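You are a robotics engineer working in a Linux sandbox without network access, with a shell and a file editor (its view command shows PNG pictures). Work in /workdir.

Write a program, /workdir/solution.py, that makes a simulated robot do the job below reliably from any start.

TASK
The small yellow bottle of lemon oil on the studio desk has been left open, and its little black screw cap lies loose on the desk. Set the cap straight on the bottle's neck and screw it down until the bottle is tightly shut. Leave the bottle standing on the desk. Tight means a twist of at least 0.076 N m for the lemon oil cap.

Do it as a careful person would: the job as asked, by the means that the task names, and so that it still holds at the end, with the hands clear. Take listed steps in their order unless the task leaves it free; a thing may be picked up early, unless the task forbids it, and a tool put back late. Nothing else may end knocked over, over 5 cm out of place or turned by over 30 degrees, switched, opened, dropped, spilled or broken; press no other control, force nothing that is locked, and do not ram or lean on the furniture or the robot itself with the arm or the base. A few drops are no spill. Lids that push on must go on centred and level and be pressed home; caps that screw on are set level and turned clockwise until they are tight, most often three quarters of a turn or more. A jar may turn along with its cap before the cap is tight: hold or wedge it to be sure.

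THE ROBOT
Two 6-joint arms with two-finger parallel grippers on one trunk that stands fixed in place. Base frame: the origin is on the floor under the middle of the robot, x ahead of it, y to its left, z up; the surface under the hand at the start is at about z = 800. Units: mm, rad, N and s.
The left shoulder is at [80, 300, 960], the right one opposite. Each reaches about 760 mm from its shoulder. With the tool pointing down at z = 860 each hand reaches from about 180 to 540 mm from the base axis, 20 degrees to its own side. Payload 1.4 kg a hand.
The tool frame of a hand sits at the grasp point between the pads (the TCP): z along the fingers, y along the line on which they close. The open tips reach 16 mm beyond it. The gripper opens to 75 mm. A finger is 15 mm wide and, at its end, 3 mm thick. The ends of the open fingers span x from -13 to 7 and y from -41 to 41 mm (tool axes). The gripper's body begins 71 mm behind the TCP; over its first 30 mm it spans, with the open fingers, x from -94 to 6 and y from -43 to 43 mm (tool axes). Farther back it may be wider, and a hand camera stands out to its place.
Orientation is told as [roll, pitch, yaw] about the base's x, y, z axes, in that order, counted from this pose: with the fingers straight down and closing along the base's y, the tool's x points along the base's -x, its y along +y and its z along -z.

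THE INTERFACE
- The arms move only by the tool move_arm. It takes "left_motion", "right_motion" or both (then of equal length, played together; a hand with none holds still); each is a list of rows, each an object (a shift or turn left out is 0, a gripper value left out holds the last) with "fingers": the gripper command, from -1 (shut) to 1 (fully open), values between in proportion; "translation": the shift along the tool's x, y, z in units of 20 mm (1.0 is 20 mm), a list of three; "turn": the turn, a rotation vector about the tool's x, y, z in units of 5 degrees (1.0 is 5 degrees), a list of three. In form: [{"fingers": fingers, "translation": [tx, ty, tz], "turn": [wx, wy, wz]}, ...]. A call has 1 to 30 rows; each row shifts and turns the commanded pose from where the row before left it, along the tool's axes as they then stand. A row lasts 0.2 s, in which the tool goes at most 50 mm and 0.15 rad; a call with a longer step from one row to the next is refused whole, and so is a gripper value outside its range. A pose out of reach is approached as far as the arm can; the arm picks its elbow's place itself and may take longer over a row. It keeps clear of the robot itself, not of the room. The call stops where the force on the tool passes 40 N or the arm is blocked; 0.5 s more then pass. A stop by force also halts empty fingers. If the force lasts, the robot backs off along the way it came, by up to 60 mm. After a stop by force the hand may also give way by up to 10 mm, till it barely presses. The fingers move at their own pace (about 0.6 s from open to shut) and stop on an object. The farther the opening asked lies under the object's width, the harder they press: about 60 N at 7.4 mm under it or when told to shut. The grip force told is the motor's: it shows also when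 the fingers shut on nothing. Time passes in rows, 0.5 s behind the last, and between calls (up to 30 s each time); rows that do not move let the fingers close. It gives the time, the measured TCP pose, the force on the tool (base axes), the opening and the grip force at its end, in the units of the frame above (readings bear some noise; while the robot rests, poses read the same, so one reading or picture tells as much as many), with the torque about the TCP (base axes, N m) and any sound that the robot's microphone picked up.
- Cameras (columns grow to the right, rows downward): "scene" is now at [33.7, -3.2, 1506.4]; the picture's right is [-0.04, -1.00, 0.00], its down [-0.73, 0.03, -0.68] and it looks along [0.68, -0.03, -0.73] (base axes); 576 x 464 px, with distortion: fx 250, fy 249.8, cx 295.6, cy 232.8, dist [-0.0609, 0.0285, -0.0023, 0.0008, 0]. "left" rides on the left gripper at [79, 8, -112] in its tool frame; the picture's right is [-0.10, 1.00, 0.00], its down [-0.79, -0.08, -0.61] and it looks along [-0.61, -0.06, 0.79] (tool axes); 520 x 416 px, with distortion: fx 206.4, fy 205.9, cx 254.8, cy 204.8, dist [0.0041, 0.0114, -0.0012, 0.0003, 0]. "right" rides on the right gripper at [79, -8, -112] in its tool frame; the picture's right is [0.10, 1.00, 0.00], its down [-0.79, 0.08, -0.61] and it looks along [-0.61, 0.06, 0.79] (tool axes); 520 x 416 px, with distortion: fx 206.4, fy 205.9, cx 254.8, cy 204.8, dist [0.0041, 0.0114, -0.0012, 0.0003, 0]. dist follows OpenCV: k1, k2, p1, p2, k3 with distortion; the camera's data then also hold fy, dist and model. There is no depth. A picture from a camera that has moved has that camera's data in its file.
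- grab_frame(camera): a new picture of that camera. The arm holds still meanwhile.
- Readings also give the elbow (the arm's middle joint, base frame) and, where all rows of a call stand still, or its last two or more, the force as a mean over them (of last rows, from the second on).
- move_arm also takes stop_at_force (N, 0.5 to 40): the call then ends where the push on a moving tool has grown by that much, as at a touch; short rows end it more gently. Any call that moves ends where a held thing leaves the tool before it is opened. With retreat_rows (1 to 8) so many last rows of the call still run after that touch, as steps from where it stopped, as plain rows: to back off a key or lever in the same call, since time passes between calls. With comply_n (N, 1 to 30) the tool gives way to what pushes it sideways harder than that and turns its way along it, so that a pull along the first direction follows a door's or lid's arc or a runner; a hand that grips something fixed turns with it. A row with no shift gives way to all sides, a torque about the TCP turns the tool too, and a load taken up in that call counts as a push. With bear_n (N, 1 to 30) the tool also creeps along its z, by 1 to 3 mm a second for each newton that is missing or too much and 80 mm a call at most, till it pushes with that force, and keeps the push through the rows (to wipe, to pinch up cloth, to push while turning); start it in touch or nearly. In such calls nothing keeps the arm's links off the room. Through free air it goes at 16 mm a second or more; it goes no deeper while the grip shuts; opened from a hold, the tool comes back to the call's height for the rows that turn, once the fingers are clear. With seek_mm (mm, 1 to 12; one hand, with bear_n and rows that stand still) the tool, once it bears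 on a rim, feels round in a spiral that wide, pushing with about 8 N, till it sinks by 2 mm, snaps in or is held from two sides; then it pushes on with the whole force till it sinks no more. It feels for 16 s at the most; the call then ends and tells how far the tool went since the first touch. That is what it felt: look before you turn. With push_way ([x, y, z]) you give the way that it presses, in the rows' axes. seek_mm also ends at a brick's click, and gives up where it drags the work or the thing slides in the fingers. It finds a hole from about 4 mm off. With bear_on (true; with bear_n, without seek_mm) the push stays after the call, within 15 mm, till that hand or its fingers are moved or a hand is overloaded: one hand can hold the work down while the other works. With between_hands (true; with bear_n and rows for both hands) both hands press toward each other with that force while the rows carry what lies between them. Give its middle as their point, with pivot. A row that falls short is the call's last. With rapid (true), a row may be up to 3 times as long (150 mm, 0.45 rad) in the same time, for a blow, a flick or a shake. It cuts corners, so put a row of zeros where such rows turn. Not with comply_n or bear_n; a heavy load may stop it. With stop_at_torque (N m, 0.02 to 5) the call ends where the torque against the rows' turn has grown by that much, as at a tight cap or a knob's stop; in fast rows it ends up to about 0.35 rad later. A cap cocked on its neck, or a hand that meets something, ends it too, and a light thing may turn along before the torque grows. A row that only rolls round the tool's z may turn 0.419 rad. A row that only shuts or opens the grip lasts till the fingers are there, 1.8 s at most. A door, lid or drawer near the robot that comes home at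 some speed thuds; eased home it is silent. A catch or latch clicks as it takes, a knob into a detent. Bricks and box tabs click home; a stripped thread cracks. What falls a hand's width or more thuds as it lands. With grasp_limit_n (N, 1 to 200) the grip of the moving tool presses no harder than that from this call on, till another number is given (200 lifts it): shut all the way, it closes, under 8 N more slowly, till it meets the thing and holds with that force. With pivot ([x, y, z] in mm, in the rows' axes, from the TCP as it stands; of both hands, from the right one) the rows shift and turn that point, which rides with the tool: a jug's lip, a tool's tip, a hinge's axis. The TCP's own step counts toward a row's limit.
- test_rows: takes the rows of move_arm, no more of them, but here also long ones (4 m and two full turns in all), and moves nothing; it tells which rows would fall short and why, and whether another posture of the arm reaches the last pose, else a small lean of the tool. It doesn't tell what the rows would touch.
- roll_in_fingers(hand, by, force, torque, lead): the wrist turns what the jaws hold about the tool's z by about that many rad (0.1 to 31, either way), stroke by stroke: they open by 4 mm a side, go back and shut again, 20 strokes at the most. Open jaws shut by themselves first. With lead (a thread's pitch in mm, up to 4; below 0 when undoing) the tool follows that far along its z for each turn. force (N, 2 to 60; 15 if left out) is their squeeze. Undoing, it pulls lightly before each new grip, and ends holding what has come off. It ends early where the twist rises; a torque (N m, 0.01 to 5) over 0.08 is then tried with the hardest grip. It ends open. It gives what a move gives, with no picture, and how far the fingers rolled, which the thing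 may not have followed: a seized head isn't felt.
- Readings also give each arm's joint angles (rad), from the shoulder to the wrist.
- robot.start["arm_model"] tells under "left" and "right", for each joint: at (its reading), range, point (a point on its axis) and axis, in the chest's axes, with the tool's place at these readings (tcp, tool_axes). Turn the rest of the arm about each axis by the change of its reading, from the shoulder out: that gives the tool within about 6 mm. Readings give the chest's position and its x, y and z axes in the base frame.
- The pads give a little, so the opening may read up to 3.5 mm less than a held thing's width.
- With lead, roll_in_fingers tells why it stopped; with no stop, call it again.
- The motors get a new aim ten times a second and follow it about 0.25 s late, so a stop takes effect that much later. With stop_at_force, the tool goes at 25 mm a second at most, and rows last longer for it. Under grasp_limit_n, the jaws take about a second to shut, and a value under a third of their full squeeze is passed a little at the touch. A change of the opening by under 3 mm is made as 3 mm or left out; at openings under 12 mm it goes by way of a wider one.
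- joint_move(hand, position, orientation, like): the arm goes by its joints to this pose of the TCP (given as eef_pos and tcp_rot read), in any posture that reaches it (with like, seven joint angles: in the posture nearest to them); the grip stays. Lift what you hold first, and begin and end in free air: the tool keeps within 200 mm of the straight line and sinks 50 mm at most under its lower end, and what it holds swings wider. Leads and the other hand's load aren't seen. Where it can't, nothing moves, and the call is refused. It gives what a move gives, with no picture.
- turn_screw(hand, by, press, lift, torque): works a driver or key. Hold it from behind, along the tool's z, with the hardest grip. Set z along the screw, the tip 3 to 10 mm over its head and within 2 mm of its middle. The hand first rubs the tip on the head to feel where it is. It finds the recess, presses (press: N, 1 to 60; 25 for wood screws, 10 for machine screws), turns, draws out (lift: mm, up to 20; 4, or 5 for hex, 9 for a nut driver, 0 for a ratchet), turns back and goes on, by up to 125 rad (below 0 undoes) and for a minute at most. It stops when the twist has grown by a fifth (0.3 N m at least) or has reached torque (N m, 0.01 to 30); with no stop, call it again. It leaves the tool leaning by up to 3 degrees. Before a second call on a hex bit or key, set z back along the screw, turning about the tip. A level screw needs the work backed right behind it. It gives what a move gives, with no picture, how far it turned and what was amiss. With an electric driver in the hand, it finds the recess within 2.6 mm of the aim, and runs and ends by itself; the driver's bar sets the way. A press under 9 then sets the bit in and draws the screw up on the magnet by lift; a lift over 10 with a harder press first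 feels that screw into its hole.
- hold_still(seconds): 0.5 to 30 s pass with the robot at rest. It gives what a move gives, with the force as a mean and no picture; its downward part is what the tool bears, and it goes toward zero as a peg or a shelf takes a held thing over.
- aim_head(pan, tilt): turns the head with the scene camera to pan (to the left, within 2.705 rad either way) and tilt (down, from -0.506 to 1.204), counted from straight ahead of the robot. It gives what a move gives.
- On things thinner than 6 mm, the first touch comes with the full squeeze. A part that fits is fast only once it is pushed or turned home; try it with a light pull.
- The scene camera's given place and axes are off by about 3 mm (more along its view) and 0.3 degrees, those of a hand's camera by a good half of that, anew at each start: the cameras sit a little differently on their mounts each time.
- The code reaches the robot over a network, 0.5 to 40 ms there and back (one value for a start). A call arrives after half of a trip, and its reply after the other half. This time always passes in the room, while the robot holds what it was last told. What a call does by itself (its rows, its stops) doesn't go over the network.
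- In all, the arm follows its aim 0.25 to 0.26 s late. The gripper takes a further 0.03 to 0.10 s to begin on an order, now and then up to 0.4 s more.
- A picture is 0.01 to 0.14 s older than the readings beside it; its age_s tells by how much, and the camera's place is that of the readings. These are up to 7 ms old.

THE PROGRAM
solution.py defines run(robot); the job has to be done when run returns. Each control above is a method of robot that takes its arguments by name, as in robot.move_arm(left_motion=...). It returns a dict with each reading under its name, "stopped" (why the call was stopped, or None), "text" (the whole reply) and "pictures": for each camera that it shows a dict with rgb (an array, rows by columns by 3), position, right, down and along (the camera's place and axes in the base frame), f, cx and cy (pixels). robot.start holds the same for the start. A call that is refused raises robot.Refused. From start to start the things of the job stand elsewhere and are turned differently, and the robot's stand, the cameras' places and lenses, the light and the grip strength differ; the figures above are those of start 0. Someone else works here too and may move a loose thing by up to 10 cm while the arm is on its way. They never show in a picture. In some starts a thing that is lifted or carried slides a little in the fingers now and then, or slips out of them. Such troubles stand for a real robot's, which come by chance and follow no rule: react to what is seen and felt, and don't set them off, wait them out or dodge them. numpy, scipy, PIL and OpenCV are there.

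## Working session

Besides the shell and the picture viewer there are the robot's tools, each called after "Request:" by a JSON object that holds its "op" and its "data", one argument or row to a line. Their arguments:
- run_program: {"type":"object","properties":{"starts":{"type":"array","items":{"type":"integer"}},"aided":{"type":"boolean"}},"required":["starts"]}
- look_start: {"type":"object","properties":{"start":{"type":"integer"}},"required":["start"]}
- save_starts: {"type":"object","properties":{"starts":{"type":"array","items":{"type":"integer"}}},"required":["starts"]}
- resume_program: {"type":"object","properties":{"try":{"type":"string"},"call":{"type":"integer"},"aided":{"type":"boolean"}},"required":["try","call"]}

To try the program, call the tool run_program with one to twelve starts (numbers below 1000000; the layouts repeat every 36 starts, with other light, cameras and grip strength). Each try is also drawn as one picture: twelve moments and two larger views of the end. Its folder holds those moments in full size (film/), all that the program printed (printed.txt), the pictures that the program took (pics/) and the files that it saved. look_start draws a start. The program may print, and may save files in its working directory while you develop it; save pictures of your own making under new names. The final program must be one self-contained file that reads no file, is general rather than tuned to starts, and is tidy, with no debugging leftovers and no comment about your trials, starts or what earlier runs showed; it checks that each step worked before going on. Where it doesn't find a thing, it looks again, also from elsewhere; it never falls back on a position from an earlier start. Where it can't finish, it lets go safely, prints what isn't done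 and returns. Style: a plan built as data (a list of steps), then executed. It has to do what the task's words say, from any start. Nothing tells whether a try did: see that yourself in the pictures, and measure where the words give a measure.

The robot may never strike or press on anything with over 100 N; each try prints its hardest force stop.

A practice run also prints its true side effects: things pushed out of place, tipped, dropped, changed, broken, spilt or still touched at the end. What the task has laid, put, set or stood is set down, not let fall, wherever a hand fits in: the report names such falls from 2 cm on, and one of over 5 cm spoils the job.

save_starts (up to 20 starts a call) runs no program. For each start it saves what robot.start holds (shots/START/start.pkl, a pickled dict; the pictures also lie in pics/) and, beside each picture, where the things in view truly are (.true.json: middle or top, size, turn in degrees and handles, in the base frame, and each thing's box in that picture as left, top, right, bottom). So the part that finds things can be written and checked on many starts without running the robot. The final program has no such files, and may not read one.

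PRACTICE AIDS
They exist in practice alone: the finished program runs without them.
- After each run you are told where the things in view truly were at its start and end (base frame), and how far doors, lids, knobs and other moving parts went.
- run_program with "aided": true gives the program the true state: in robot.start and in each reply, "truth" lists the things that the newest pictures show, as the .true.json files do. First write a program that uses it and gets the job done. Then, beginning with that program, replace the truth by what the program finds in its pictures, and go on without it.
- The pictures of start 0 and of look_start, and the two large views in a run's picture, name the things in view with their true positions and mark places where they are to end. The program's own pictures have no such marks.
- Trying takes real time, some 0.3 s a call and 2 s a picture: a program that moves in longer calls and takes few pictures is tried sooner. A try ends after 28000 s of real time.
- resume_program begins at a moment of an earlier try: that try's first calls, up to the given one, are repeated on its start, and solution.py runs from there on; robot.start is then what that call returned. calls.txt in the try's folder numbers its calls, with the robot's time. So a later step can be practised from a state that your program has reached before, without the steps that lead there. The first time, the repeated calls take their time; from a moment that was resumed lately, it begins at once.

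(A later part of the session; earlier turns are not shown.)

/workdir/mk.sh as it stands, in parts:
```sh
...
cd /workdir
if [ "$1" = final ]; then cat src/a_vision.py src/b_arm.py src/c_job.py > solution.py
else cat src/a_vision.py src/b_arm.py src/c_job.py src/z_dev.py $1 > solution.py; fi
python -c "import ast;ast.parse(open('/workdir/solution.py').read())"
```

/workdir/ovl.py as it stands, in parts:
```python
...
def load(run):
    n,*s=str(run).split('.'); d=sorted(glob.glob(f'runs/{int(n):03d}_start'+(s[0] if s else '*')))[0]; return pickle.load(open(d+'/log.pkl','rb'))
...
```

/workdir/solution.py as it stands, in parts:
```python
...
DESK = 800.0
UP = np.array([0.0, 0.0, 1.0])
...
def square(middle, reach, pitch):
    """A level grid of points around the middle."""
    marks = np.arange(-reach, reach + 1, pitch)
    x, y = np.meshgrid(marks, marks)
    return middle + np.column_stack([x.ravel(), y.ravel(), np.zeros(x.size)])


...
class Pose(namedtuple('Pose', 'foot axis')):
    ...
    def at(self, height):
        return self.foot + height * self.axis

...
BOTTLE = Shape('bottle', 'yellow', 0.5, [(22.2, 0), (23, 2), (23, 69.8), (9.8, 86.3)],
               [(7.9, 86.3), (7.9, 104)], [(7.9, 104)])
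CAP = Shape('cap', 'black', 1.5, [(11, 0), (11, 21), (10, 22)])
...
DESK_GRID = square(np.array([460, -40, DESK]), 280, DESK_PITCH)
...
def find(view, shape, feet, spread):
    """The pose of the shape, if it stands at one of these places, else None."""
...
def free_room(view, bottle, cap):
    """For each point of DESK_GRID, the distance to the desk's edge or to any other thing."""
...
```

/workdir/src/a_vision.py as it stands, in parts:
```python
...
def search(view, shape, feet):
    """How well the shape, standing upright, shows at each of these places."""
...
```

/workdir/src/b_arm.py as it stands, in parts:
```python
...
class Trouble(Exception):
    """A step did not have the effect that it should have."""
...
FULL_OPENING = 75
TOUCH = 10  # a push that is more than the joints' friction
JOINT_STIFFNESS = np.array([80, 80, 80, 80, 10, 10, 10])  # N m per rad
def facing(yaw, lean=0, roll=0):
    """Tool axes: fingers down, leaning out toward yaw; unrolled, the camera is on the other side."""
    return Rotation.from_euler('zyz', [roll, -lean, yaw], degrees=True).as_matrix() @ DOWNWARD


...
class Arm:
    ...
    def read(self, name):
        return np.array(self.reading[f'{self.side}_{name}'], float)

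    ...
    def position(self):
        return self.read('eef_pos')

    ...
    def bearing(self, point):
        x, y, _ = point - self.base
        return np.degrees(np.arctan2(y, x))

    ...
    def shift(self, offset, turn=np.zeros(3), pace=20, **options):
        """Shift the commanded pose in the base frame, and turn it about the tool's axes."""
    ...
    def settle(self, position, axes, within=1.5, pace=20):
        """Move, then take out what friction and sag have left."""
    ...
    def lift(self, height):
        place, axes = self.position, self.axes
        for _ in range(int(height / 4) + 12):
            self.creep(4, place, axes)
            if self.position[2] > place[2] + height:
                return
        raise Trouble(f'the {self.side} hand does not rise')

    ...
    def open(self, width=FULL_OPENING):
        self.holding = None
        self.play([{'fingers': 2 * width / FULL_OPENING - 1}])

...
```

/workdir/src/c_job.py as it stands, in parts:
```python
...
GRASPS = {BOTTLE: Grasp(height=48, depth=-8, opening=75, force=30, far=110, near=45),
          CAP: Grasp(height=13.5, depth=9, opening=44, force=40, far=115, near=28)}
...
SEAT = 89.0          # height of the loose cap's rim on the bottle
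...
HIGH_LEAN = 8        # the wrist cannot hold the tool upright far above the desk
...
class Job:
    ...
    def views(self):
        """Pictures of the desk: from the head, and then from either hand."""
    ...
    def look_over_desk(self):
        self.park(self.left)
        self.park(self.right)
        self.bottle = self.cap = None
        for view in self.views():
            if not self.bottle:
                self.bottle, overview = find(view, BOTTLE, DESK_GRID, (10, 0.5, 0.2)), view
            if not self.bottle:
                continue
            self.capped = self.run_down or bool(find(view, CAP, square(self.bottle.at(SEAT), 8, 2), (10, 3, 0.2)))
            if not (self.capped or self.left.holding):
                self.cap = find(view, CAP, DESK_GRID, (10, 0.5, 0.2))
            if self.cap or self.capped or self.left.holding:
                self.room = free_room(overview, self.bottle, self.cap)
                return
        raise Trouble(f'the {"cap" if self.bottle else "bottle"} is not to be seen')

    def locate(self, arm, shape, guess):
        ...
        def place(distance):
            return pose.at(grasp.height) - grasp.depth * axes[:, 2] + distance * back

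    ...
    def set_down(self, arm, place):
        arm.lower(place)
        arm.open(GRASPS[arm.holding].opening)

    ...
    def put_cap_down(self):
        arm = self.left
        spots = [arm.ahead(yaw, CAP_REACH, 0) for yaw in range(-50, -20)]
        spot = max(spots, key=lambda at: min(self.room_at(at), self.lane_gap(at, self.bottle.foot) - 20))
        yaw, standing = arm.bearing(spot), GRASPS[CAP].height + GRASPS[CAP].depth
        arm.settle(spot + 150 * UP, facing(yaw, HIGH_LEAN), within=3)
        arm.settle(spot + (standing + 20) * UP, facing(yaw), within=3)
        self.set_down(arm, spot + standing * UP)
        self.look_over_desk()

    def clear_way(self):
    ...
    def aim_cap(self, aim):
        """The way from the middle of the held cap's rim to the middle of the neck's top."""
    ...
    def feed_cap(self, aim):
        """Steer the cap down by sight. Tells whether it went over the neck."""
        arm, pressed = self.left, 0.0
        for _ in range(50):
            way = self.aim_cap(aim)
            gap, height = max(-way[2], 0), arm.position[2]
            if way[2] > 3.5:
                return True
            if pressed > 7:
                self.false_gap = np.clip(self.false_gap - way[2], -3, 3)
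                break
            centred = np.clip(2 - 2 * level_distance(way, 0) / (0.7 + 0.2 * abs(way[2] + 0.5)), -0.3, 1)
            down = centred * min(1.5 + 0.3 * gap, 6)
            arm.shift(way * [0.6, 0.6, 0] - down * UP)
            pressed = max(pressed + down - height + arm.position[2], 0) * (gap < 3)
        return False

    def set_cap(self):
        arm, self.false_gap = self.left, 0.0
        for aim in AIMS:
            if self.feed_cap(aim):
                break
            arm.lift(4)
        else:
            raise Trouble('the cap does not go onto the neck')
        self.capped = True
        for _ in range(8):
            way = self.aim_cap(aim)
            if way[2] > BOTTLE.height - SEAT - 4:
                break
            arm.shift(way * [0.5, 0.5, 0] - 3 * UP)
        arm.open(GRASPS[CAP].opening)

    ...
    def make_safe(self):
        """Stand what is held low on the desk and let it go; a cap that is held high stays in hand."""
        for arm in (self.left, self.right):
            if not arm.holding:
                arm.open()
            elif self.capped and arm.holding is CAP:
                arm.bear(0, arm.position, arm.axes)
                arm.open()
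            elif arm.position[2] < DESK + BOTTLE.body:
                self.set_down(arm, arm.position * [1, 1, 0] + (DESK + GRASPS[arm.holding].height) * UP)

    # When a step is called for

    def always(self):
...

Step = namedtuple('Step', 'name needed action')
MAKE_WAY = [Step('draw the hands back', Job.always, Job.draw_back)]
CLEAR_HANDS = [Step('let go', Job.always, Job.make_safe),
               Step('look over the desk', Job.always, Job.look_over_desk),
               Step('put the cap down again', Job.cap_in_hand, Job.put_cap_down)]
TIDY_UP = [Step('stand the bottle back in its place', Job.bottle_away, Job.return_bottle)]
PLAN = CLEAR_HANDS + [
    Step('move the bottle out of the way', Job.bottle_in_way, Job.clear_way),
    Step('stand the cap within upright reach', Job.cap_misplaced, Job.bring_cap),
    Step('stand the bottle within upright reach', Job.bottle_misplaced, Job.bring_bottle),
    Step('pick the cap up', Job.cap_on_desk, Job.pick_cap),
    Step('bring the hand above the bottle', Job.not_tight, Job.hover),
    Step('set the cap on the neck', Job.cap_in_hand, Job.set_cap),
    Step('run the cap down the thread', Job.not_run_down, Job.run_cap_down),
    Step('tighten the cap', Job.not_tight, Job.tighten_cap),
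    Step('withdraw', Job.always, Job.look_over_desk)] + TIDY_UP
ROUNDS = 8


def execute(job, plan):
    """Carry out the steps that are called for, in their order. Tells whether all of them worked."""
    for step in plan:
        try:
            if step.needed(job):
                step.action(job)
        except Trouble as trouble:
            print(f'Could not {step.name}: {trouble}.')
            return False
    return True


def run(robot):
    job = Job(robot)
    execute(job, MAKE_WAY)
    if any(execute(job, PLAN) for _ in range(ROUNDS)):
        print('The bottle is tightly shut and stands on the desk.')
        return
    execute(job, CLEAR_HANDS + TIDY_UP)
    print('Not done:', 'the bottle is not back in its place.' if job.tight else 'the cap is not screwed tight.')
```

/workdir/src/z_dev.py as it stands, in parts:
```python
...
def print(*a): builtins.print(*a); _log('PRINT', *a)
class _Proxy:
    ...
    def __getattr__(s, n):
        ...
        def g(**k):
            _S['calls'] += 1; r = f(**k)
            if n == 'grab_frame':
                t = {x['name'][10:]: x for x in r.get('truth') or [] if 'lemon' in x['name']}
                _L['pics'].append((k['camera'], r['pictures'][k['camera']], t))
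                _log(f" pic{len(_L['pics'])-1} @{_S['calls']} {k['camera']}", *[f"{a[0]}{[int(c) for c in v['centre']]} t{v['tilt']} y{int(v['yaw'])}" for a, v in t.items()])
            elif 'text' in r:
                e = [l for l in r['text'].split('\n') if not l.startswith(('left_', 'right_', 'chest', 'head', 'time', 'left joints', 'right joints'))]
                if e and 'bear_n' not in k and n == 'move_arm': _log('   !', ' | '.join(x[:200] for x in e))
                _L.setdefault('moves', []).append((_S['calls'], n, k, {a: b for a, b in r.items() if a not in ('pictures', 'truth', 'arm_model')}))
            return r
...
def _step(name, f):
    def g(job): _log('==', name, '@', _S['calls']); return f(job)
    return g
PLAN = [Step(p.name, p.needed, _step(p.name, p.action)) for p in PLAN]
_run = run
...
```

```bash
cd /workdir && cat ovl.py; python ovl.py 32.22:66,96,54,51 && sed -n 76,88p runs/032_start22/log.txt
```

```text
import pickle,sys,glob
sys.path.insert(0,'src')
from a_vision import *
def load(run):
    n,*s=str(run).split('.'); d=sorted(glob.glob(f'runs/{int(n):03d}_start'+(s[0] if s else '*')))[0]; return pickle.load(open(d+'/log.pkl','rb'))
def view_of(L,F):
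    v=View(L['pics'][F['pic']][1]);v.origin,v.axes=F['origin'],F['axes'];v.hidden=np.unpackbits(F['hidden']).reshape(v.hidden.shape);return v
def tile(L,i,size=400,refit=False,span=None,marks=True):
    F=L['fits'][i];v=view_of(L,F);sh=BOTTLE if F['shape']=='bottle' else CAP;pose=Pose(*F['pose']);q=F['q']
    if refit: pose,q=fit(v,sh,Pose(*F['guess']),F['spread'],F['covered'])
    al=v.project(np.vstack(sh.solids(pose)));m=(al.min(0)+al.max(0))/2;k=size/(span or (np.ptp(al,axis=0).max()+24))
    sg=1 if L['pics'][F['pic']][0]=='scene' else -1
    M=np.array([[sg*k,0,size/2-sg*k*m[0]],[0,sg*k,size/2-sg*k*m[1]]]);im=cv2.warpAffine(v.rgb.astype(np.uint8),M,(size,size),flags=cv2.INTER_CUBIC)
    hid=v.hidden|v.mask(F['covered'],2)
    if marks:
        cs,_=cv2.findContours(cv2.warpAffine(hid*255,M,(size,size))//128,cv2.RETR_LIST,cv2.CHAIN_APPROX_NONE);cv2.drawContours(im,cs,-1,(0,160,0),1)
        P,N,I=outline(v,sh,pose,hid);uv=v.project(pose.carry(P));o,c=find_edges(v,sh,uv,N,I,2)
        for p in uv: cv2.circle(im,tuple(np.round(M@np.r_[p,1]).astype(int)),1,(0,120,255),-1)
        for p,w in zip(uv+o[:,None]*N,c):
            if w>.1: cv2.circle(im,tuple(np.round(M@np.r_[p,1]).astype(int)),1,(255,0,0),-1)
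    cv2.putText(im,f'{i} q{q:.2f}',(3,14),0,.5,(255,0,255),1);return im
def sheet(T,n=4):
    T=T+[T[0]*0]*(-len(T)%n) if len(T)>n else T
    cv2.imwrite('pics/o.png',np.vstack([np.hstack(T[k:k+n]) for k in range(0,len(T),n)])[...,::-1])
if __name__=='__main__':
    T=[]
    for a in sys.argv[1:]:
        run,idx,*o=a.split(':');L=load(run);o=o[0] if o else ''
        T+=[tile(L,int(i),refit='r' in o,span=400 if 'w' in o else None,marks='n' not in o) for i in idx.split(',')]
    sheet(T)
  grip @139-140 left [393.5  68.4 823.8] w21.1 lev[ 0.7 -2.9]
== bring the hand above the bottle @ 140
 pic13 @146 left b[353, -22, 852] t0 y25 c[374, 1, 938] t4 y-24
    fit47 bottle [354.3 -26.6 797.3] ax[ 0.6 -0.6] q0.99
    fit48 bottle [354.3 -26.6 797.3] ax[ 0.6 -0.6] q0.99
    fit49 bottle [354.3 -26.6 797.3] ax[ 0.6 -0.6] q0.98
    fit50 bottle [354.3 -26.6 797.3] ax[ 0.6 -0.6] q0.98
 pic14 @149 left b[353, -22, 852] t0 y25 c[367, -17, 926] t1 y-24
    fit51 bottle [354.2 -27.2 798.1] ax[-0.2  0. ] q0.98
    fit52 bottle [354.2 -27.2 798.1] ax[-0.2  0. ] q0.98
    fit53 bottle [354.2 -27.2 798.1] ax[-0.2  0. ] q0.98
    fit54 bottle [354.2 -27.2 798.1] ax[-0.2  0. ] q0.98
== set the cap on the neck @ 149
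```

View /workdir/pics/o.png

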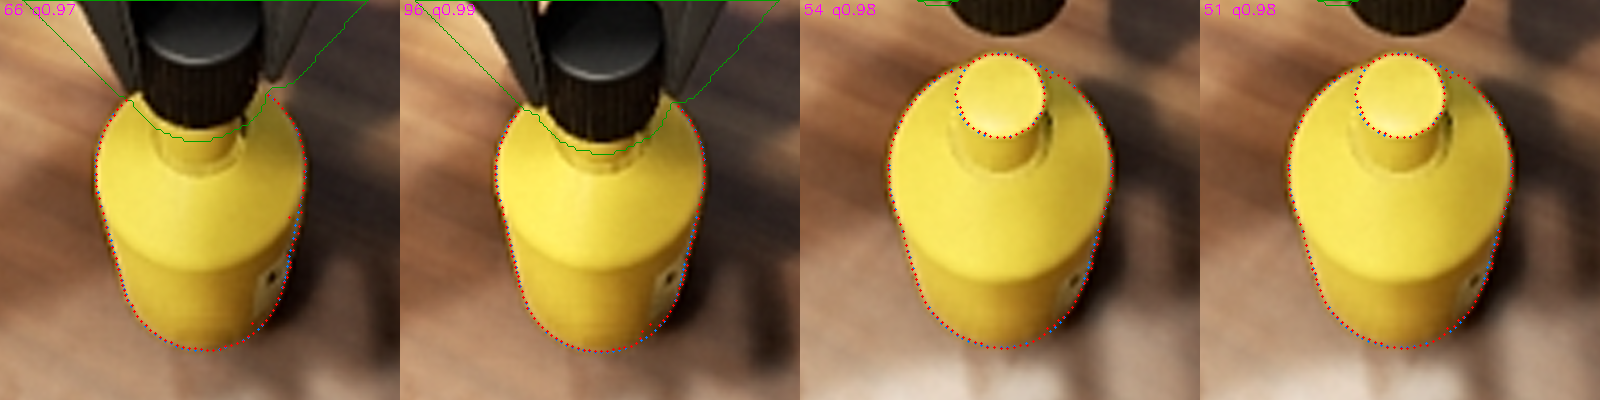

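```bash
cd /workdir && cat mv.py bias.py; python mv.py 32.22 160 230 | cut -c1-170 | awk 'NR%2==0'; python bias.py 32; python bias.py 31; python bias.py 30
```

```text
import sys; from ovl import *
np.set_printoptions(precision=1,suppress=True,linewidth=200)
from scipy.spatial.transform import Rotation as R
L=load(sys.argv[1]);a,b=int(sys.argv[2]),int(sys.argv[3])
for n,name,k,r in L['moves']:
    if a<=n<=b and name=='move_arm':
        s='left' if 'left_motion' in k else 'right';rows=k[s+'_motion']
        ax=R.from_euler('xyz',r[s+'_tcp_rot']).as_matrix()@np.diag([-1,1,-1])
        d=ax@sum(np.array(x.get('translation',[0,0,0])) for x in rows)*20
        print(n,s[0],'d',d,'p',np.array(r[s+'_eef_pos']),'rot',np.degrees(r[s+'_tcp_rot']),'F',np.array(r[s+'_ft_force']),'T',np.round(np.array(r[s+'_ft_torque'])*100).astype(int),'w',r[s+'_gripper_width'],{x:y for x,y in k.items() if 'motion' not in x} or '')
import sys; from ovl import *
np.set_printoptions(precision=2,suppress=True,linewidth=200)
for d in sorted(sum([glob.glob(f'runs/{int(n):03d}_*') for n in sys.argv[1:]],[])):
    L=pickle.load(open(d+'/log.pkl','rb'));A=[a for a in L.get('aims',[]) if len(a[1])]
    if not A: continue
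    W=np.array([a[0] for a in A]);T=np.array([a[1] for a in A]);G=np.array([a[2] for a in A]);m=(T[:,2]<=0)&(T[:,2]>-8)
    F=L['fits'][A[-1][3]-1];s=Pose(*F['pose']).foot-F['origin'];k=np.hypot(*s[:2])/s[2]
    E=W-T;E[:,2]-=G;E[:,0]-=G*k
    stuck=[T[i,:2] for i in range(1,len(T)-2) if (T[i-1:i+3,2]==0).all()]
    print(d[5:],len(A),'raw bias',E[m].mean(0),'k',round(k,2),'after depth fix',round(E[m,0].mean()-k*E[m,2].mean(),2),'stuck at',np.mean(stuck,0) if stuck else '', 'tilt',np.degrees(np.mean([L['fits'][a[3]-1]['pose'][1][:2] for a in A],0)).round(1))
162 l d [0. 0. 0.] p [352.3 -27.7 932.2] rot [-1.1  1.9 32.5] F [ 4.9 -3.8  0.6] T [ 0  2 -2] w 21.1 
165 l d [0. 0. 0.] p [352.7 -28.7 930.8] rot [-1.2  1.8 32.5] F [ 5.4 -2.6  1.6] T [ 2  2 -4] w 21.1 
168 l d [0. 0. 0.] p [352.7 -28.9 930.3] rot [-1.5  1.8 32.5] F [ 4.6 -4.3  2.1] T [ 1  7 -3] w 21.1 
171 l d [0. 0. 0.] p [352.7 -28.7 930.1] rot [-1.8  1.7 32.5] F [ 4.8 -5.   2.6] T [ 9  5 -3] w 21.1 
174 l d [0. 0. 0.] p [352.6 -28.4 930. ] rot [-2.   1.6 32.5] F [ 4.4 -3.2  2.9] T [ 8  3 -2] w 21.1 
177 l d [0. 0. 0.] p [352.7 -28.3 930. ] rot [-2.1  1.6 32.5] F [ 4.9 -4.2  3.6] T [ 5  2 -6] w 21.1 
180 l d [0. 0. 0.] p [352.4 -28.4 929.9] rot [-2.3  1.5 32.5] F [ 5.4 -3.7  3.6] T [ 6  6 -2] w 21.1 
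183 l d [0. 0. 0.] p [351.7 -26.8 926.2] rot [-2.   1.6 32.6] F [ 2.  -0.8  1.4] T [2 6 0] w 21.1 
186 l d [0. 0. 0.] p [351.7 -26.9 926.1] rot [-2.   1.6 32.6] F [ 2.2 -0.6  0.6] T [ 5  5 -3] w 21.1 
189 l d [0. 0. 0.] p [351.8 -26.7 926.1] rot [-2.   1.6 32.6] F [-2.   2.1 -0.4] T [ 2  2 -1] w 21.1 
192 l d [0. 0. 0.] p [352.2 -26.7 926.5] rot [-2.   1.6 32.6] F [-3.2  4.  -2.6] T [-3 -2 -1] w 21.1 
195 l d [0. 0. 0.] p [352.7 -26.9 926.7] rot [-2.2  1.6 32.7] F [-4.4  3.4 -1.1] T [-4  0  2] w 21.1 
198 l d [0. 0. 0.] p [352.8 -27.  926.7] rot [-2.2  1.6 32.7] F [-4.5  3.4 -1.6] T [-3  1  2] w 21.1 
201 l d [0. 0. 0.] p [353.2 -26.8 926.3] rot [-2.1  1.6 32.7] F [-2.1  0.9  0.3] T [-2  2  3] w 21.1 
204 l d [0. 0. 0.] p [353.7 -27.  925.9] rot [-2.3  1.6 32.7] F [-1.8  0.9  0.5] T [0 2 6] w 21.1 
207 l d [0. 0. 0.] p [353.8 -26.6 924.9] rot [-2.2  1.6 32.7] F [ 0.8 -1.4  1.9] T [3 7 3] w 21.1 
210 l d [0. 0. 0.] p [354.  -26.8 924.3] rot [-2.3  1.6 32.7] F [ 0.2 -0.5  1.2] T [4 2 2] w 21.1 
213 l d [ 0.4 -0.3  4. ] p [353.8 -26.6 928.8] rot [-2.2  1.6 32.7] F [-4.   2.8 -1.4] T [-5 -2  2] w 21.1 
216 l d [0.8 0.8 0.8] p [354.3 -26.2 929.9] rot [-2.2  1.6 32.6] F [-6.   3.8 -2.9] T [-8 -2  5] w 21.1 
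219 l d [ 0.7  0.8 -0.2] p [354.9 -25.9 930. ] rot [-2.2  1.6 32.7] F [-1.7  2.1 -0.3] T [0 1 7] w 21.1 
222 l d [ 0.4  0.4 -3. ] p [356.2 -25.8 929.7] rot [-2.4  1.5 32.7] F [-1.2  0.2  2. ] T [ 7 -2  2] w 21.1 
225 l d [-0.5  0.4 -2. ] p [356.1 -26.  930. ] rot [-2.6  1.6 32.7] F [ 7.7 -6.6  5.9] T [13  6  3] w 21.1 
228 l d [-0.5  0.4 -2.1] p [356.2 -25.9 929.7] rot [-2.7  1.6 32.7] F [ 4.9 -4.2  5.8] T [16  5  3] w 21.1 
032_start14 25 raw bias [-1.36  0.57  1.26] k -0.58 after depth fix -0.64 stuck at  tilt [ 0.6 -0.5]
032_start15 14 raw bias [-0.14 -0.18  0.81] k -0.57 after depth fix 0.33 stuck at  tilt [ 1.  -0.6]
032_start16 17 raw bias [ 1.23 -0.2  -1.63] k -0.57 after depth fix 0.3 stuck at  tilt [ 0.6 -0.4]
032_start17 30 raw bias [ 0.54  0.43 -0.74] k -0.59 after depth fix 0.1 stuck at  tilt [ 0.5 -0.7]
032_start19 18 raw bias [ 1.23 -0.34 -1.02] k -0.57 after depth fix 0.65 stuck at  tilt [ 1.  -1.3]
032_start20 15 raw bias [ 0.94  0.63 -0.07] k -0.56 after depth fix 0.9 stuck at  tilt [ 1.6 -0. ]
032_start22 64 raw bias [ 0.63  1.51 -2.47] k -0.59 after depth fix -0.83 stuck at [-2.43  0.21] tilt [-1.   3.8]
032_start23 48 raw bias [ 1.23  0.25 -2.25] k -0.55 after depth fix -0.02 stuck at [-0.72  0.01] tilt [ 0.3 -0.4]
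032_start24 15 raw bias [ 0.61  0.23 -1.51] k -0.59 after depth fix -0.29 stuck at  tilt [-0.1 -0.4]
032_start25 23 raw bias [ 0.65 -0.2  -1.54] k -0.59 after depth fix -0.26 stuck at  tilt [ 0.1 -1.2]
032_start26 14 raw bias [ 0.39  0.64 -0.9 ] k -0.57 after depth fix -0.12 stuck at  tilt [ 0.2 -0.5]
032_start37 35 raw bias [ 1.02  0.01 -1.77] k -0.58 after depth fix -0.01 stuck at [-0.84  0.54] tilt [ 0.7 -0.1]
031_start1 23 raw bias [ 0.51 -0.66 -1.24] k -0.58 after depth fix -0.21 stuck at  tilt [ 0.9 -0.7]
031_start10 20 raw bias [ 0.13  0.36 -0.85] k -0.58 after depth fix -0.36 stuck at  tilt [ 1.3 -0.8]
031_start11 37 raw bias [-1.23 -0.61  1.08] k -0.6 after depth fix -0.59 stuck at [1.81 1.08] tilt [ 0.  -0.5]
031_start2 27 raw bias [-0.76 -0.13  0.35] k -0.58 after depth fix -0.56 stuck at  tilt [ 0.6 -1.1]
031_start3 53 raw bias [-0.7  -0.54  0.96] k -0.59 after depth fix -0.13 stuck at [0.39 0.92] tilt [ 0.8 -0.8]
031_start36 31 raw bias [ 0.56 -0.2  -1.63] k -0.58 after depth fix -0.39 stuck at  tilt [ 0.3 -0.6]
031_start48 91 raw bias [-0.52  0.11 -0.26] k -0.56 after depth fix -0.67 stuck at [1.18 0.23] tilt [-0.3  0.5]
031_start6 16 raw bias [-0.46 -0.02 -0.03] k -0.56 after depth fix -0.48 stuck at  tilt [ 0.9 -0.6]
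031_start8 24 raw bias [-0.6  -0.2  -0.45] k -0.56 after depth fix -0.85 stuck at [1.38 0.29] tilt [ 1.1 -0.6]
031_start9 33 raw bias [-0.86 -0.01  1.35] k -0.57 after depth fix -0.09 stuck at [1.39 0.26] tilt [ 0.7 -0.8]
030_start0 19 raw bias [ 0.15 -0.92 -0.99] k -0.6 after depth fix -0.44 stuck at  tilt [ 0.2 -0.3]
030_start12 15 raw bias [-0.18 -0.22 -0.44] k -0.58 after depth fix -0.43 stuck at  tilt [ 0.6 -0.4]
030_start18 21 raw bias [ 0.25 -0.92 -1.25] k -0.6 after depth fix -0.49 stuck at  tilt [ 0.7 -0.9]
030_start30 41 raw bias [-1.37 -0.08  0.65] k -0.56 after depth fix -1.01 stuck at [1.63 0.49] tilt [-0.3 -0.7]
030_start4 20 raw bias [ 0.51 -0.19 -1.05] k -0.59 after depth fix -0.11 stuck at  tilt [ 0.8 -0.7]
030_start7 15 raw bias [ 0.41 -0.48 -1.39] k -0.56 after depth fix -0.36 stuck at  tilt [ 0.7 -0.4]
```

```bash
cd /workdir && cat > fz.py <<'E'
import sys,re; from ovl import *
np.set_printoptions(precision=1,suppress=True,linewidth=220)
rows=[]
for d in sorted(sum([glob.glob(f'runs/{int(n):03d}_*') for n in sys.argv[1:]],[])):
    L=pickle.load(open(d+'/log.pkl','rb'));A=L.get('aims',[])
    calls=[int(re.search(r'@(\d+)-(\d+)',l).group(2)) for l in open(d+'/log.txt') if l.startswith('  aim_cap')]
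    M={n:r for n,name,k,r in L['moves']}
    s=''
    for c,a in zip(calls,A):
        if not len(a[1]): continue
        F=M[c-1]['left_ft_force'][2]; rows.append((a[1][2],F)); s+=f' {a[1][2]:.0f}:{F:.0f}'
    print(d[5:],s[:400])
R=np.array(rows)
for n,m in (('air',R[:,0]<-1),('touch',(R[:,0]>=-1)&(R[:,0]<=0)),('in',(R[:,0]>0)&(R[:,0]<13))): print(n,m.sum(),np.percentile(R[m,1],[50,90,99,100]))
E
python fz.py 30 31 32
```

```text
030_start0  -14:-2 -14:0 -14:-0 -12:1 -6:0 -7:-1 -9:-2 -8:2 -3:2 -1:1 2:1 2:0 3:0 4:2 6:2 6:1 11:1 11:2 13:1
030_start12  -17:-2 -16:0 -16:-0 -12:0 -9:2 -4:2 -2:1 1:1 1:2 3:1 4:1 4:1 7:1 11:0 12:1
030_start18  -14:1 -9:-1 -9:-2 -9:-1 -8:1 -4:1 0:1 2:-0 2:0 2:-0 2:0 2:1 2:-0 2:1 2:0 4:1 5:1 5:1 8:2 12:2 14:0
030_start30  -11:-2 -10:1 -6:0 -6:1 -6:2 -4:1 -1:2 -1:0 -1:1 -2:-1 -2:-0 -2:0 0:1 0:1 0:1 0:1 0:2 0:2 0:3 0:2 0:2 0:2 0:3 -7:-2 -7:2 -4:0 -1:1 -1:1 -1:2 -1:2 -1:0 -1:1 0:0 0:0 2:1 2:2 6:1 6:1 7:1 10:1 12:1
030_start4  -13:-2 -13:-1 -13:0 -12:1 -6:0 -7:-2 -10:-1 -9:1 -3:1 -3:0 0:3 0:1 2:1 3:1 4:2 6:2 6:2 9:0 11:1 15:2
030_start7  -12:-1 -9:1 -8:1 -5:2 -3:1 -1:1 2:1 2:0 2:0 3:1 6:1 6:0 8:0 10:1 14:1
031_start1  -14:-2 -12:-0 -12:1 -10:1 -7:0 -5:1 -1:2 -1:2 -1:-0 -1:0 -1:-1 -1:-1 -1:0 -1:1 1:1 3:1 3:1 4:1 6:2 6:1 10:1 12:1 14:1
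031_start10  -14:-1 -9:0 -9:0 -11:1 -8:1 -4:0 -4:2 1:2 1:-1 1:-0 1:-0 1:1 2:1 2:0 5:1 5:0 8:1 9:1 13:2 16:1
031_start11  -16:-2 -15:2 -11:1 -11:-2 -11:-1 -7:1 -4:0 -1:1 -1:0 -1:2 0:2 0:2 0:1 0:2 0:2 0:3 0:2 0:3 0:3 0:3 -5:-1 -5:-0 -5:0 -3:1 -3:1 -3:1 -3:0 -3:2 -1:2 0:1 2:1 3:1 4:0 4:0 8:1 11:0 12:1
031_start2  -12:-1 -10:0 -8:1 -9:0 -7:2 -7:0 -6:1 -3:1 -1:0 -1:0 -1:-2 -1:-1 -1:-1 -2:-2 -2:-1 -2:-1 -2:0 -2:1 -1:0 0:0 2:1 2:1 4:1 4:1 7:1 8:1 12:2
031_start3  -19:-2 -15:0 -16:1 -12:1 -8:2 -5:1 -3:1 0:1 0:-1 -1:0 -2:-2 -2:1 -2:-0 -1:1 0:0 0:1 0:2 0:3 0:3 0:4 0:4 -9:1 -6:1 -3:2 -1:2 0:2 0:2 0:3 0:4 0:3 0:3 0:4 0:5 0:5 0:6 -4:-1 -5:-1 -5:-1 -8:-1 -8:0 -8:0 -4:2 -2:1 -1:1 2:0 2:1 3:0 4:2 7:2 7:1 9:1 10:1 13:1
031_start36  -12:-0 -8:0 -7:1 -6:1 -3:2 -3:-1 -4:-2 -4:-0 -4:1 -3:0 -1:1 1:-1 1:-2 1:-1 1:-1 1:-1 1:-1 1:-1 1:-1 1:-0 1:0 1:2 3:1 3:1 3:1 5:1 5:2 8:1 10:1 14:1 15:2
031_start48  -11:-2 -11:-0 -12:-1 -11:1 -7:2 -5:1 -3:0 -1:1 0:3 0:3 0:3 0:3 0:4 0:4 0:3 0:4 0:4 0:4 0:2 0:4 0:6 0:5 0:6 0:5 -6:-0 -6:-1 -6:-1 -6:-1 -5:1 -5:0 -5:1 -3:-0 -3:1 -1:0 -1:1 0:2 0:4 0:4 0:4 0:4 0:4 0:6 0:5 0:4 -6:-1 -6:-1 -5:-1 -3:-1 -2:-2 -2:1 -2:1 -2:2 0:1 0:2 0:3 0:4 0:6 0:6 -5:-1 -5:-2 -5:1 -4:1 -4:2 -3:1 -1:1 -1:0 -1:-1 -1:-1 -2:-2 -2:-0 -2:-1 -2:1 -1:2 0:3 0:5 0:5 0:4 -6:-2 -5:0 -1:0 -1:-0 -1:
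031_start6  -12:-1 -10:1 -10:0 -10:-0 -8:1 -4:1 -4:1 -4:-0 1:1 1:1 2:1 5:-0 5:0 6:0 10:1 13:0
031_start8  -10:-2 -10:2 -6:1 -7:0 -4:2 -2:2 0:1 0:1 0:1 0:-0 0:-0 -1:-0 -1:0 -1:-0 -1:-1 0:2 0:2 0:2 1:2 5:1 5:-0 6:1 7:1 12:1
031_start9  -12:-0 -11:1 -7:1 -7:-2 -7:-1 -7:-1 -7:-1 -5:1 -3:1 -3:2 -2:2 -2:2 -1:1 -1:0 0:0 0:2 0:3 0:3 0:3 0:2 0:3 -6:-2 -6:-1 -5:2 -4:1 -2:1 0:1 3:2 3:1 3:1 6:0 9:1 12:2
032_start14  -12:-1 -12:0 -12:1 -11:1 -8:2 -6:1 -5:1 -4:2 -2:0 -2:-1 -3:-2 -3:-2 -4:-2 -4:1 -4:1 -2:0 -2:-0 -2:1 -1:2 1:1 3:1 3:1 5:0 6:1 11:0
032_start15  -16:-1 -14:-1 -10:0 -10:0 -6:1 -4:1 -2:1 0:1 3:1 3:1 5:1 6:1 8:0 11:2
032_start16  -12:-2 -12:-1 -12:-0 -7:1 -3:1 -2:2 1:1 1:1 1:0 1:1 4:0 4:1 7:1 7:1 8:-0 12:0 13:1
032_start17  -12:-1 -11:1 -9:0 -9:-0 -5:1 -5:-2 -8:-0 -7:-0 -5:1 -1:1 0:1 0:0 0:-2 -1:-1 -1:-0 -1:1 0:1 0:0 0:1 1:1 1:1 2:1 2:-0 3:1 4:1 5:0 5:1 8:1 11:1 14:1
032_start19  -15:-2 -12:1 -11:1 -7:2 -3:2 -3:0 -1:0 0:0 0:0 0:2 1:1 2:1 5:1 5:1 5:0 8:0 12:1 14:1
032_start20  -11:-0 -11:0 -11:1 -10:0 -7:1 -3:2 0:1 1:1 1:0 2:1 4:0 4:-0 6:1 10:1 12:1
032_start22  -11:-2 -6:1 -6:1 -7:2 -2:1 0:2 0:2 0:3 0:3 0:4 0:4 4:1 4:1 4:-0 4:-3 3:-1 3:-2 4:0 4:0 5:2 6:1 1:-1 0:-2 0:-1 0:2 0:5 0:6 0:7 0:7 0:7 0:7 0:10 0:10 0:10 0:11 0:12 0:14 0:15 -1:15 -1:17 -1:17 -1:17 -1:20 -1:20 -1:20 -1:22 -1:24 -1:25 -1:25 -1:26 -1:27 -1:26 -1:27 -1:27 -1:27 -1:27 -1:27 -1:26 -1:27 -1:27 -1:27 -1:27 -1:27 -1:27
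032_start23  -10:-2 -2:1 -2:1 -3:1 -3:1 0:1 0:-0 0:1 0:1 0:-0 0:-2 -1:-2 -1:-2 -1:-0 -1:0 0:2 0:3 0:3 0:3 0:5 -6:0 -6:1 -6:2 -6:-1 -6:-1 -5:0 -1:1 -1:0 -1:-1 -4:-1 -4:1 -2:1 -2:-1 -2:-1 -4:-2 -3:2 -2:2 1:0 1:-1 1:0 1:-0 1:0 3:1 5:1 5:2 8:1 9:1 12:1
032_start24  -12:-1 -12:-1 -12:-0 -10:1 -5:1 -2:1 -1:0 1:0 4:1 4:1 5:1 7:2 7:1 10:0 13:1
032_start25  -12:-2 -11:1 -10:1 -10:1 -4:0 -5:-2 -8:-2 -7:0 -3:0 0:0 1:2 1:2 1:1 1:1 1:1 3:0 3:-0 3:1 6:0 6:1 7:1 9:2 13:1
032_start26  -10:-1 -10:0 -10:-1 -9:1 -4:0 -2:0 0:1 1:1 2:1 5:1 5:1 7:0 8:2 13:0
032_start37  -13:-0 -9:-1 -10:-2 -10:1 -4:1 -1:1 0:2 0:1 0:2 0:3 0:3 0:3 0:3 -6:-1 -5:1 -3:1 -3:1 -2:1 -2:2 -1:1 -1:1 -1:-0 -1:-1 -1:-2 -1:-0 -1:-1 -1:2 1:1 2:2 3:1 4:0 4:1 7:0 10:2 14:1
air 296 [0.5 1.5 2.1 2.4]
touch 253 [ 1.7 15.  27.  27.3]
in 237 [0.9 1.5 2.  2.3]
```

```bash
cd /workdir && cat ed.py && cp -r src src_v3 && python - <<'E'
import re
p='src/c_job.py'; s=open(p).read()
def rep(a,b):
    global s
    assert s.count(a)==1,(s.count(a),a); s=s.replace(a,b)
rep('''        self.bottle = self.cap = None
        for view in self.views():
            if not self.bottle:
                self.bottle, overview = find(view, BOTTLE, DESK_GRID, (10, 0.5, 0.2)), view
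            if not self.bottle:
                continue
            self.capped = self.run_down or bool(find(view, CAP, square(self.bottle.at(SEAT), 8, 2), (10, 3, 0.2)))
            if not (self.capped or self.left.holding):
                self.cap = find(view, CAP, DESK_GRID, (10, 0.5, 0.2))
            if self.cap or self.capped or self.left.holding:
                self.room = free_room(overview, self.bottle, self.cap)
                return
        raise Trouble(f'the {"cap" if self.bottle else "bottle"} is not to be seen')
''','''        bottle = None
        for view in self.views():
            if not bottle:
                bottle, overview = find(view, BOTTLE, DESK_GRID, (10, 0.5, 0.2)), view
            if not bottle:
                continue
            self.capped = self.run_down or bool(find(view, CAP, square(bottle.at(SEAT), 8, 2), (10, 3, 0.2)))
            loose = not (self.capped or self.left.holding)
            self.bottle, self.cap = bottle, find(view, CAP, DESK_GRID, (10, 0.5, 0.2)) if loose else None
            if self.cap or not loose:
                self.room = free_room(overview, bottle, self.cap)
                return
        raise Trouble(f'the {"cap" if bottle else "bottle"} is not to be seen')
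''')
rep('''        yaw, standing = arm.bearing(spot), GRASPS[CAP].height + GRASPS[CAP].depth
        arm.settle(spot + 150 * UP, facing(yaw, HIGH_LEAN), within=3)
        arm.settle(spot + (standing + 20) * UP, facing(yaw), within=3)
        self.set_down(arm, spot + standing * UP)
        self.look_over_desk()
''','''        for height, lean in ((152, HIGH_LEAN), (135, 0)):
            arm.settle(spot + height * UP, facing(arm.bearing(spot), lean), within=3)
        self.set_down(arm, spot + (GRASPS[CAP].height + GRASPS[CAP].depth) * UP)
''')
rep('''        arm, pressed = self.left, 0.0
        for _ in range(50):
            way = self.aim_cap(aim)
            gap, height = max(-way[2], 0), arm.position[2]
            if way[2] > 3.5:
                return True
            if pressed > 7:
''','''        arm = self.left
        for _ in range(60):
            way = self.aim_cap(aim)
            gap = max(-way[2], 0)
            if way[2] > 4:
                return True
            if arm.read('ft_force')[2] > (LIGHT_TOUCH if gap < 4 else TOUCH):
''')
rep('''            down = centred * min(1.5 + 0.3 * gap, 6)
            arm.shift(way * [0.6, 0.6, 0] - down * UP)
            pressed = max(pressed + down - height + arm.position[2], 0) * (gap < 3)
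''','''            arm.shift(way * [0.6, 0.6, 0] - centred * min(1.5 + 0.3 * gap, 6) * UP)
''')
rep('''            if way[2] > BOTTLE.height - SEAT - 4:
''','''            if way[2] > BOTTLE.height - SEAT - 4 or arm.read('ft_force')[2] > LIGHT_TOUCH:
''')
rep('''        """Stand what is held low on the desk and let it go; a cap that is held high stays in hand."""''',
'''        """Let go of what can stand where it is; a cap that is held high is lifted clear of the neck."""''')
rep('''(DESK + GRASPS[arm.holding].height) * UP)
''','''(DESK + GRASPS[arm.holding].height) * UP)
            elif arm.position[2] < DESK + 135:
                arm.lift(10)
''')
i=s.index("Step = namedtuple(")
s=s[:i]+'''Step = namedtuple('Step', 'name needed action')
MAKE_WAY = [Step('draw the hands back', Job.always, Job.draw_back)]
TIDY_UP = [Step('withdraw', Job.always, Job.look_over_desk),
           Step('stand the bottle back in its place', Job.bottle_away, Job.return_bottle)]
PLAN = [Step('look over the desk', Job.always, Job.look_over_desk),
        Step('move the bottle out of the way', Job.bottle_in_way, Job.clear_way),
        Step('stand the cap within upright reach', Job.cap_misplaced, Job.bring_cap),
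        Step('stand the bottle within upright reach', Job.bottle_misplaced, Job.bring_bottle),
        Step('pick the cap up', Job.cap_on_desk, Job.pick_cap),
        Step('bring the hand above the bottle', Job.not_tight, Job.hover),
        Step('set the cap on the neck', Job.cap_in_hand, Job.set_cap),
        Step('run the cap down the thread', Job.not_run_down, Job.run_cap_down),
        Step('tighten the cap', Job.not_tight, Job.tighten_cap)] + TIDY_UP
RECOVERY = [Step('let go', Job.always, Job.make_safe),
            Step('look for room for the cap', Job.cap_in_hand, Job.look_over_desk),
            Step('put the cap down again', Job.cap_in_hand, Job.put_cap_down)]
ROUNDS = 8


def execute(job, plan):
    """Carry out the steps that are called for, in their order. Tells whether all of them worked."""
    for step in plan:
        try:
            if step.needed(job):
                step.action(job)
        except Trouble as trouble:
            print(f'Could not {step.name}: {trouble}.')
            return False
    return True


def run(robot):
    job = Job(robot)
    execute(job, MAKE_WAY)
    for _ in range(ROUNDS):
        if execute(job, PLAN):
            print('The bottle is tightly shut and stands on the desk.')
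            return
        for step in RECOVERY:
            execute(job, [step])
    execute(job, TIDY_UP)
    print('Not done:', 'the bottle is not back in its place.' if job.tight else 'the cap is not screwed tight.')
'''
open(p,'w').write(s)
p='src/b_arm.py'; s=open(p).read()
rep("TOUCH = 10  # a push that is more than the joints' friction","LIGHT_TOUCH, TOUCH = 4.2, 10  # upward pushes that are more than the joints' friction")
open(p,'w').write(s)
p='src/z_dev.py'; s=open(p).read()
rep("PLAN = [Step(p.name, p.needed, _step(p.name, p.action)) for p in PLAN]","PLAN, RECOVERY = [[Step(p.name, p.needed, _step(p.name, p.action)) for p in P] for P in (PLAN, RECOVERY)]")
rep("if e and 'bear_n' not in k and n == 'move_arm'","e = [l for l in e if not l.startswith('stops so far')]\n                if e and 'bear_n' not in k and n == 'move_arm'")
open(p,'w').write(s)
E
./mk.sh && python -c "import ast;ast.parse(open('solution.py').read())"; cat sm.py
```

```text
def edit(p):
    global s,path; path=p; s=open(p).read()
def save(): open(path,'w').write(s)
def rep(a,b):
    global s
    assert s.count(a)==1,(a,s.count(a)); s=s.replace(a,b)
def between(a,b,new):
    global s
    i=s.index(a); j=s.index(b,i); s=s[:i]+new+s[j:]
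import sys,glob,re
for n in sys.argv[1:]:
  for d in sorted(glob.glob(f'runs/{int(n):03d}_*')):
    t=open(d+'/log.txt').read()
    print(d[5:],'aims',t.count('aim_cap'),'lifts',t.count('lift @'),'tw',*re.findall(r'stroke @\S+ (\S+)',t),'rim',*[f'{float(x):.1f}' for x in re.findall(r'rim_height @\S+ (\S+)',t)],'w',*re.findall(r'grip @\S+ (\w)\w+ \[.*?\] w(\S+)',t) and [a+b for a,b in re.findall(r'grip @\S+ (\w)\w+ \[.*?\] w(\S+)',t) if a=='r'],'!',t.count(' ! '))
```

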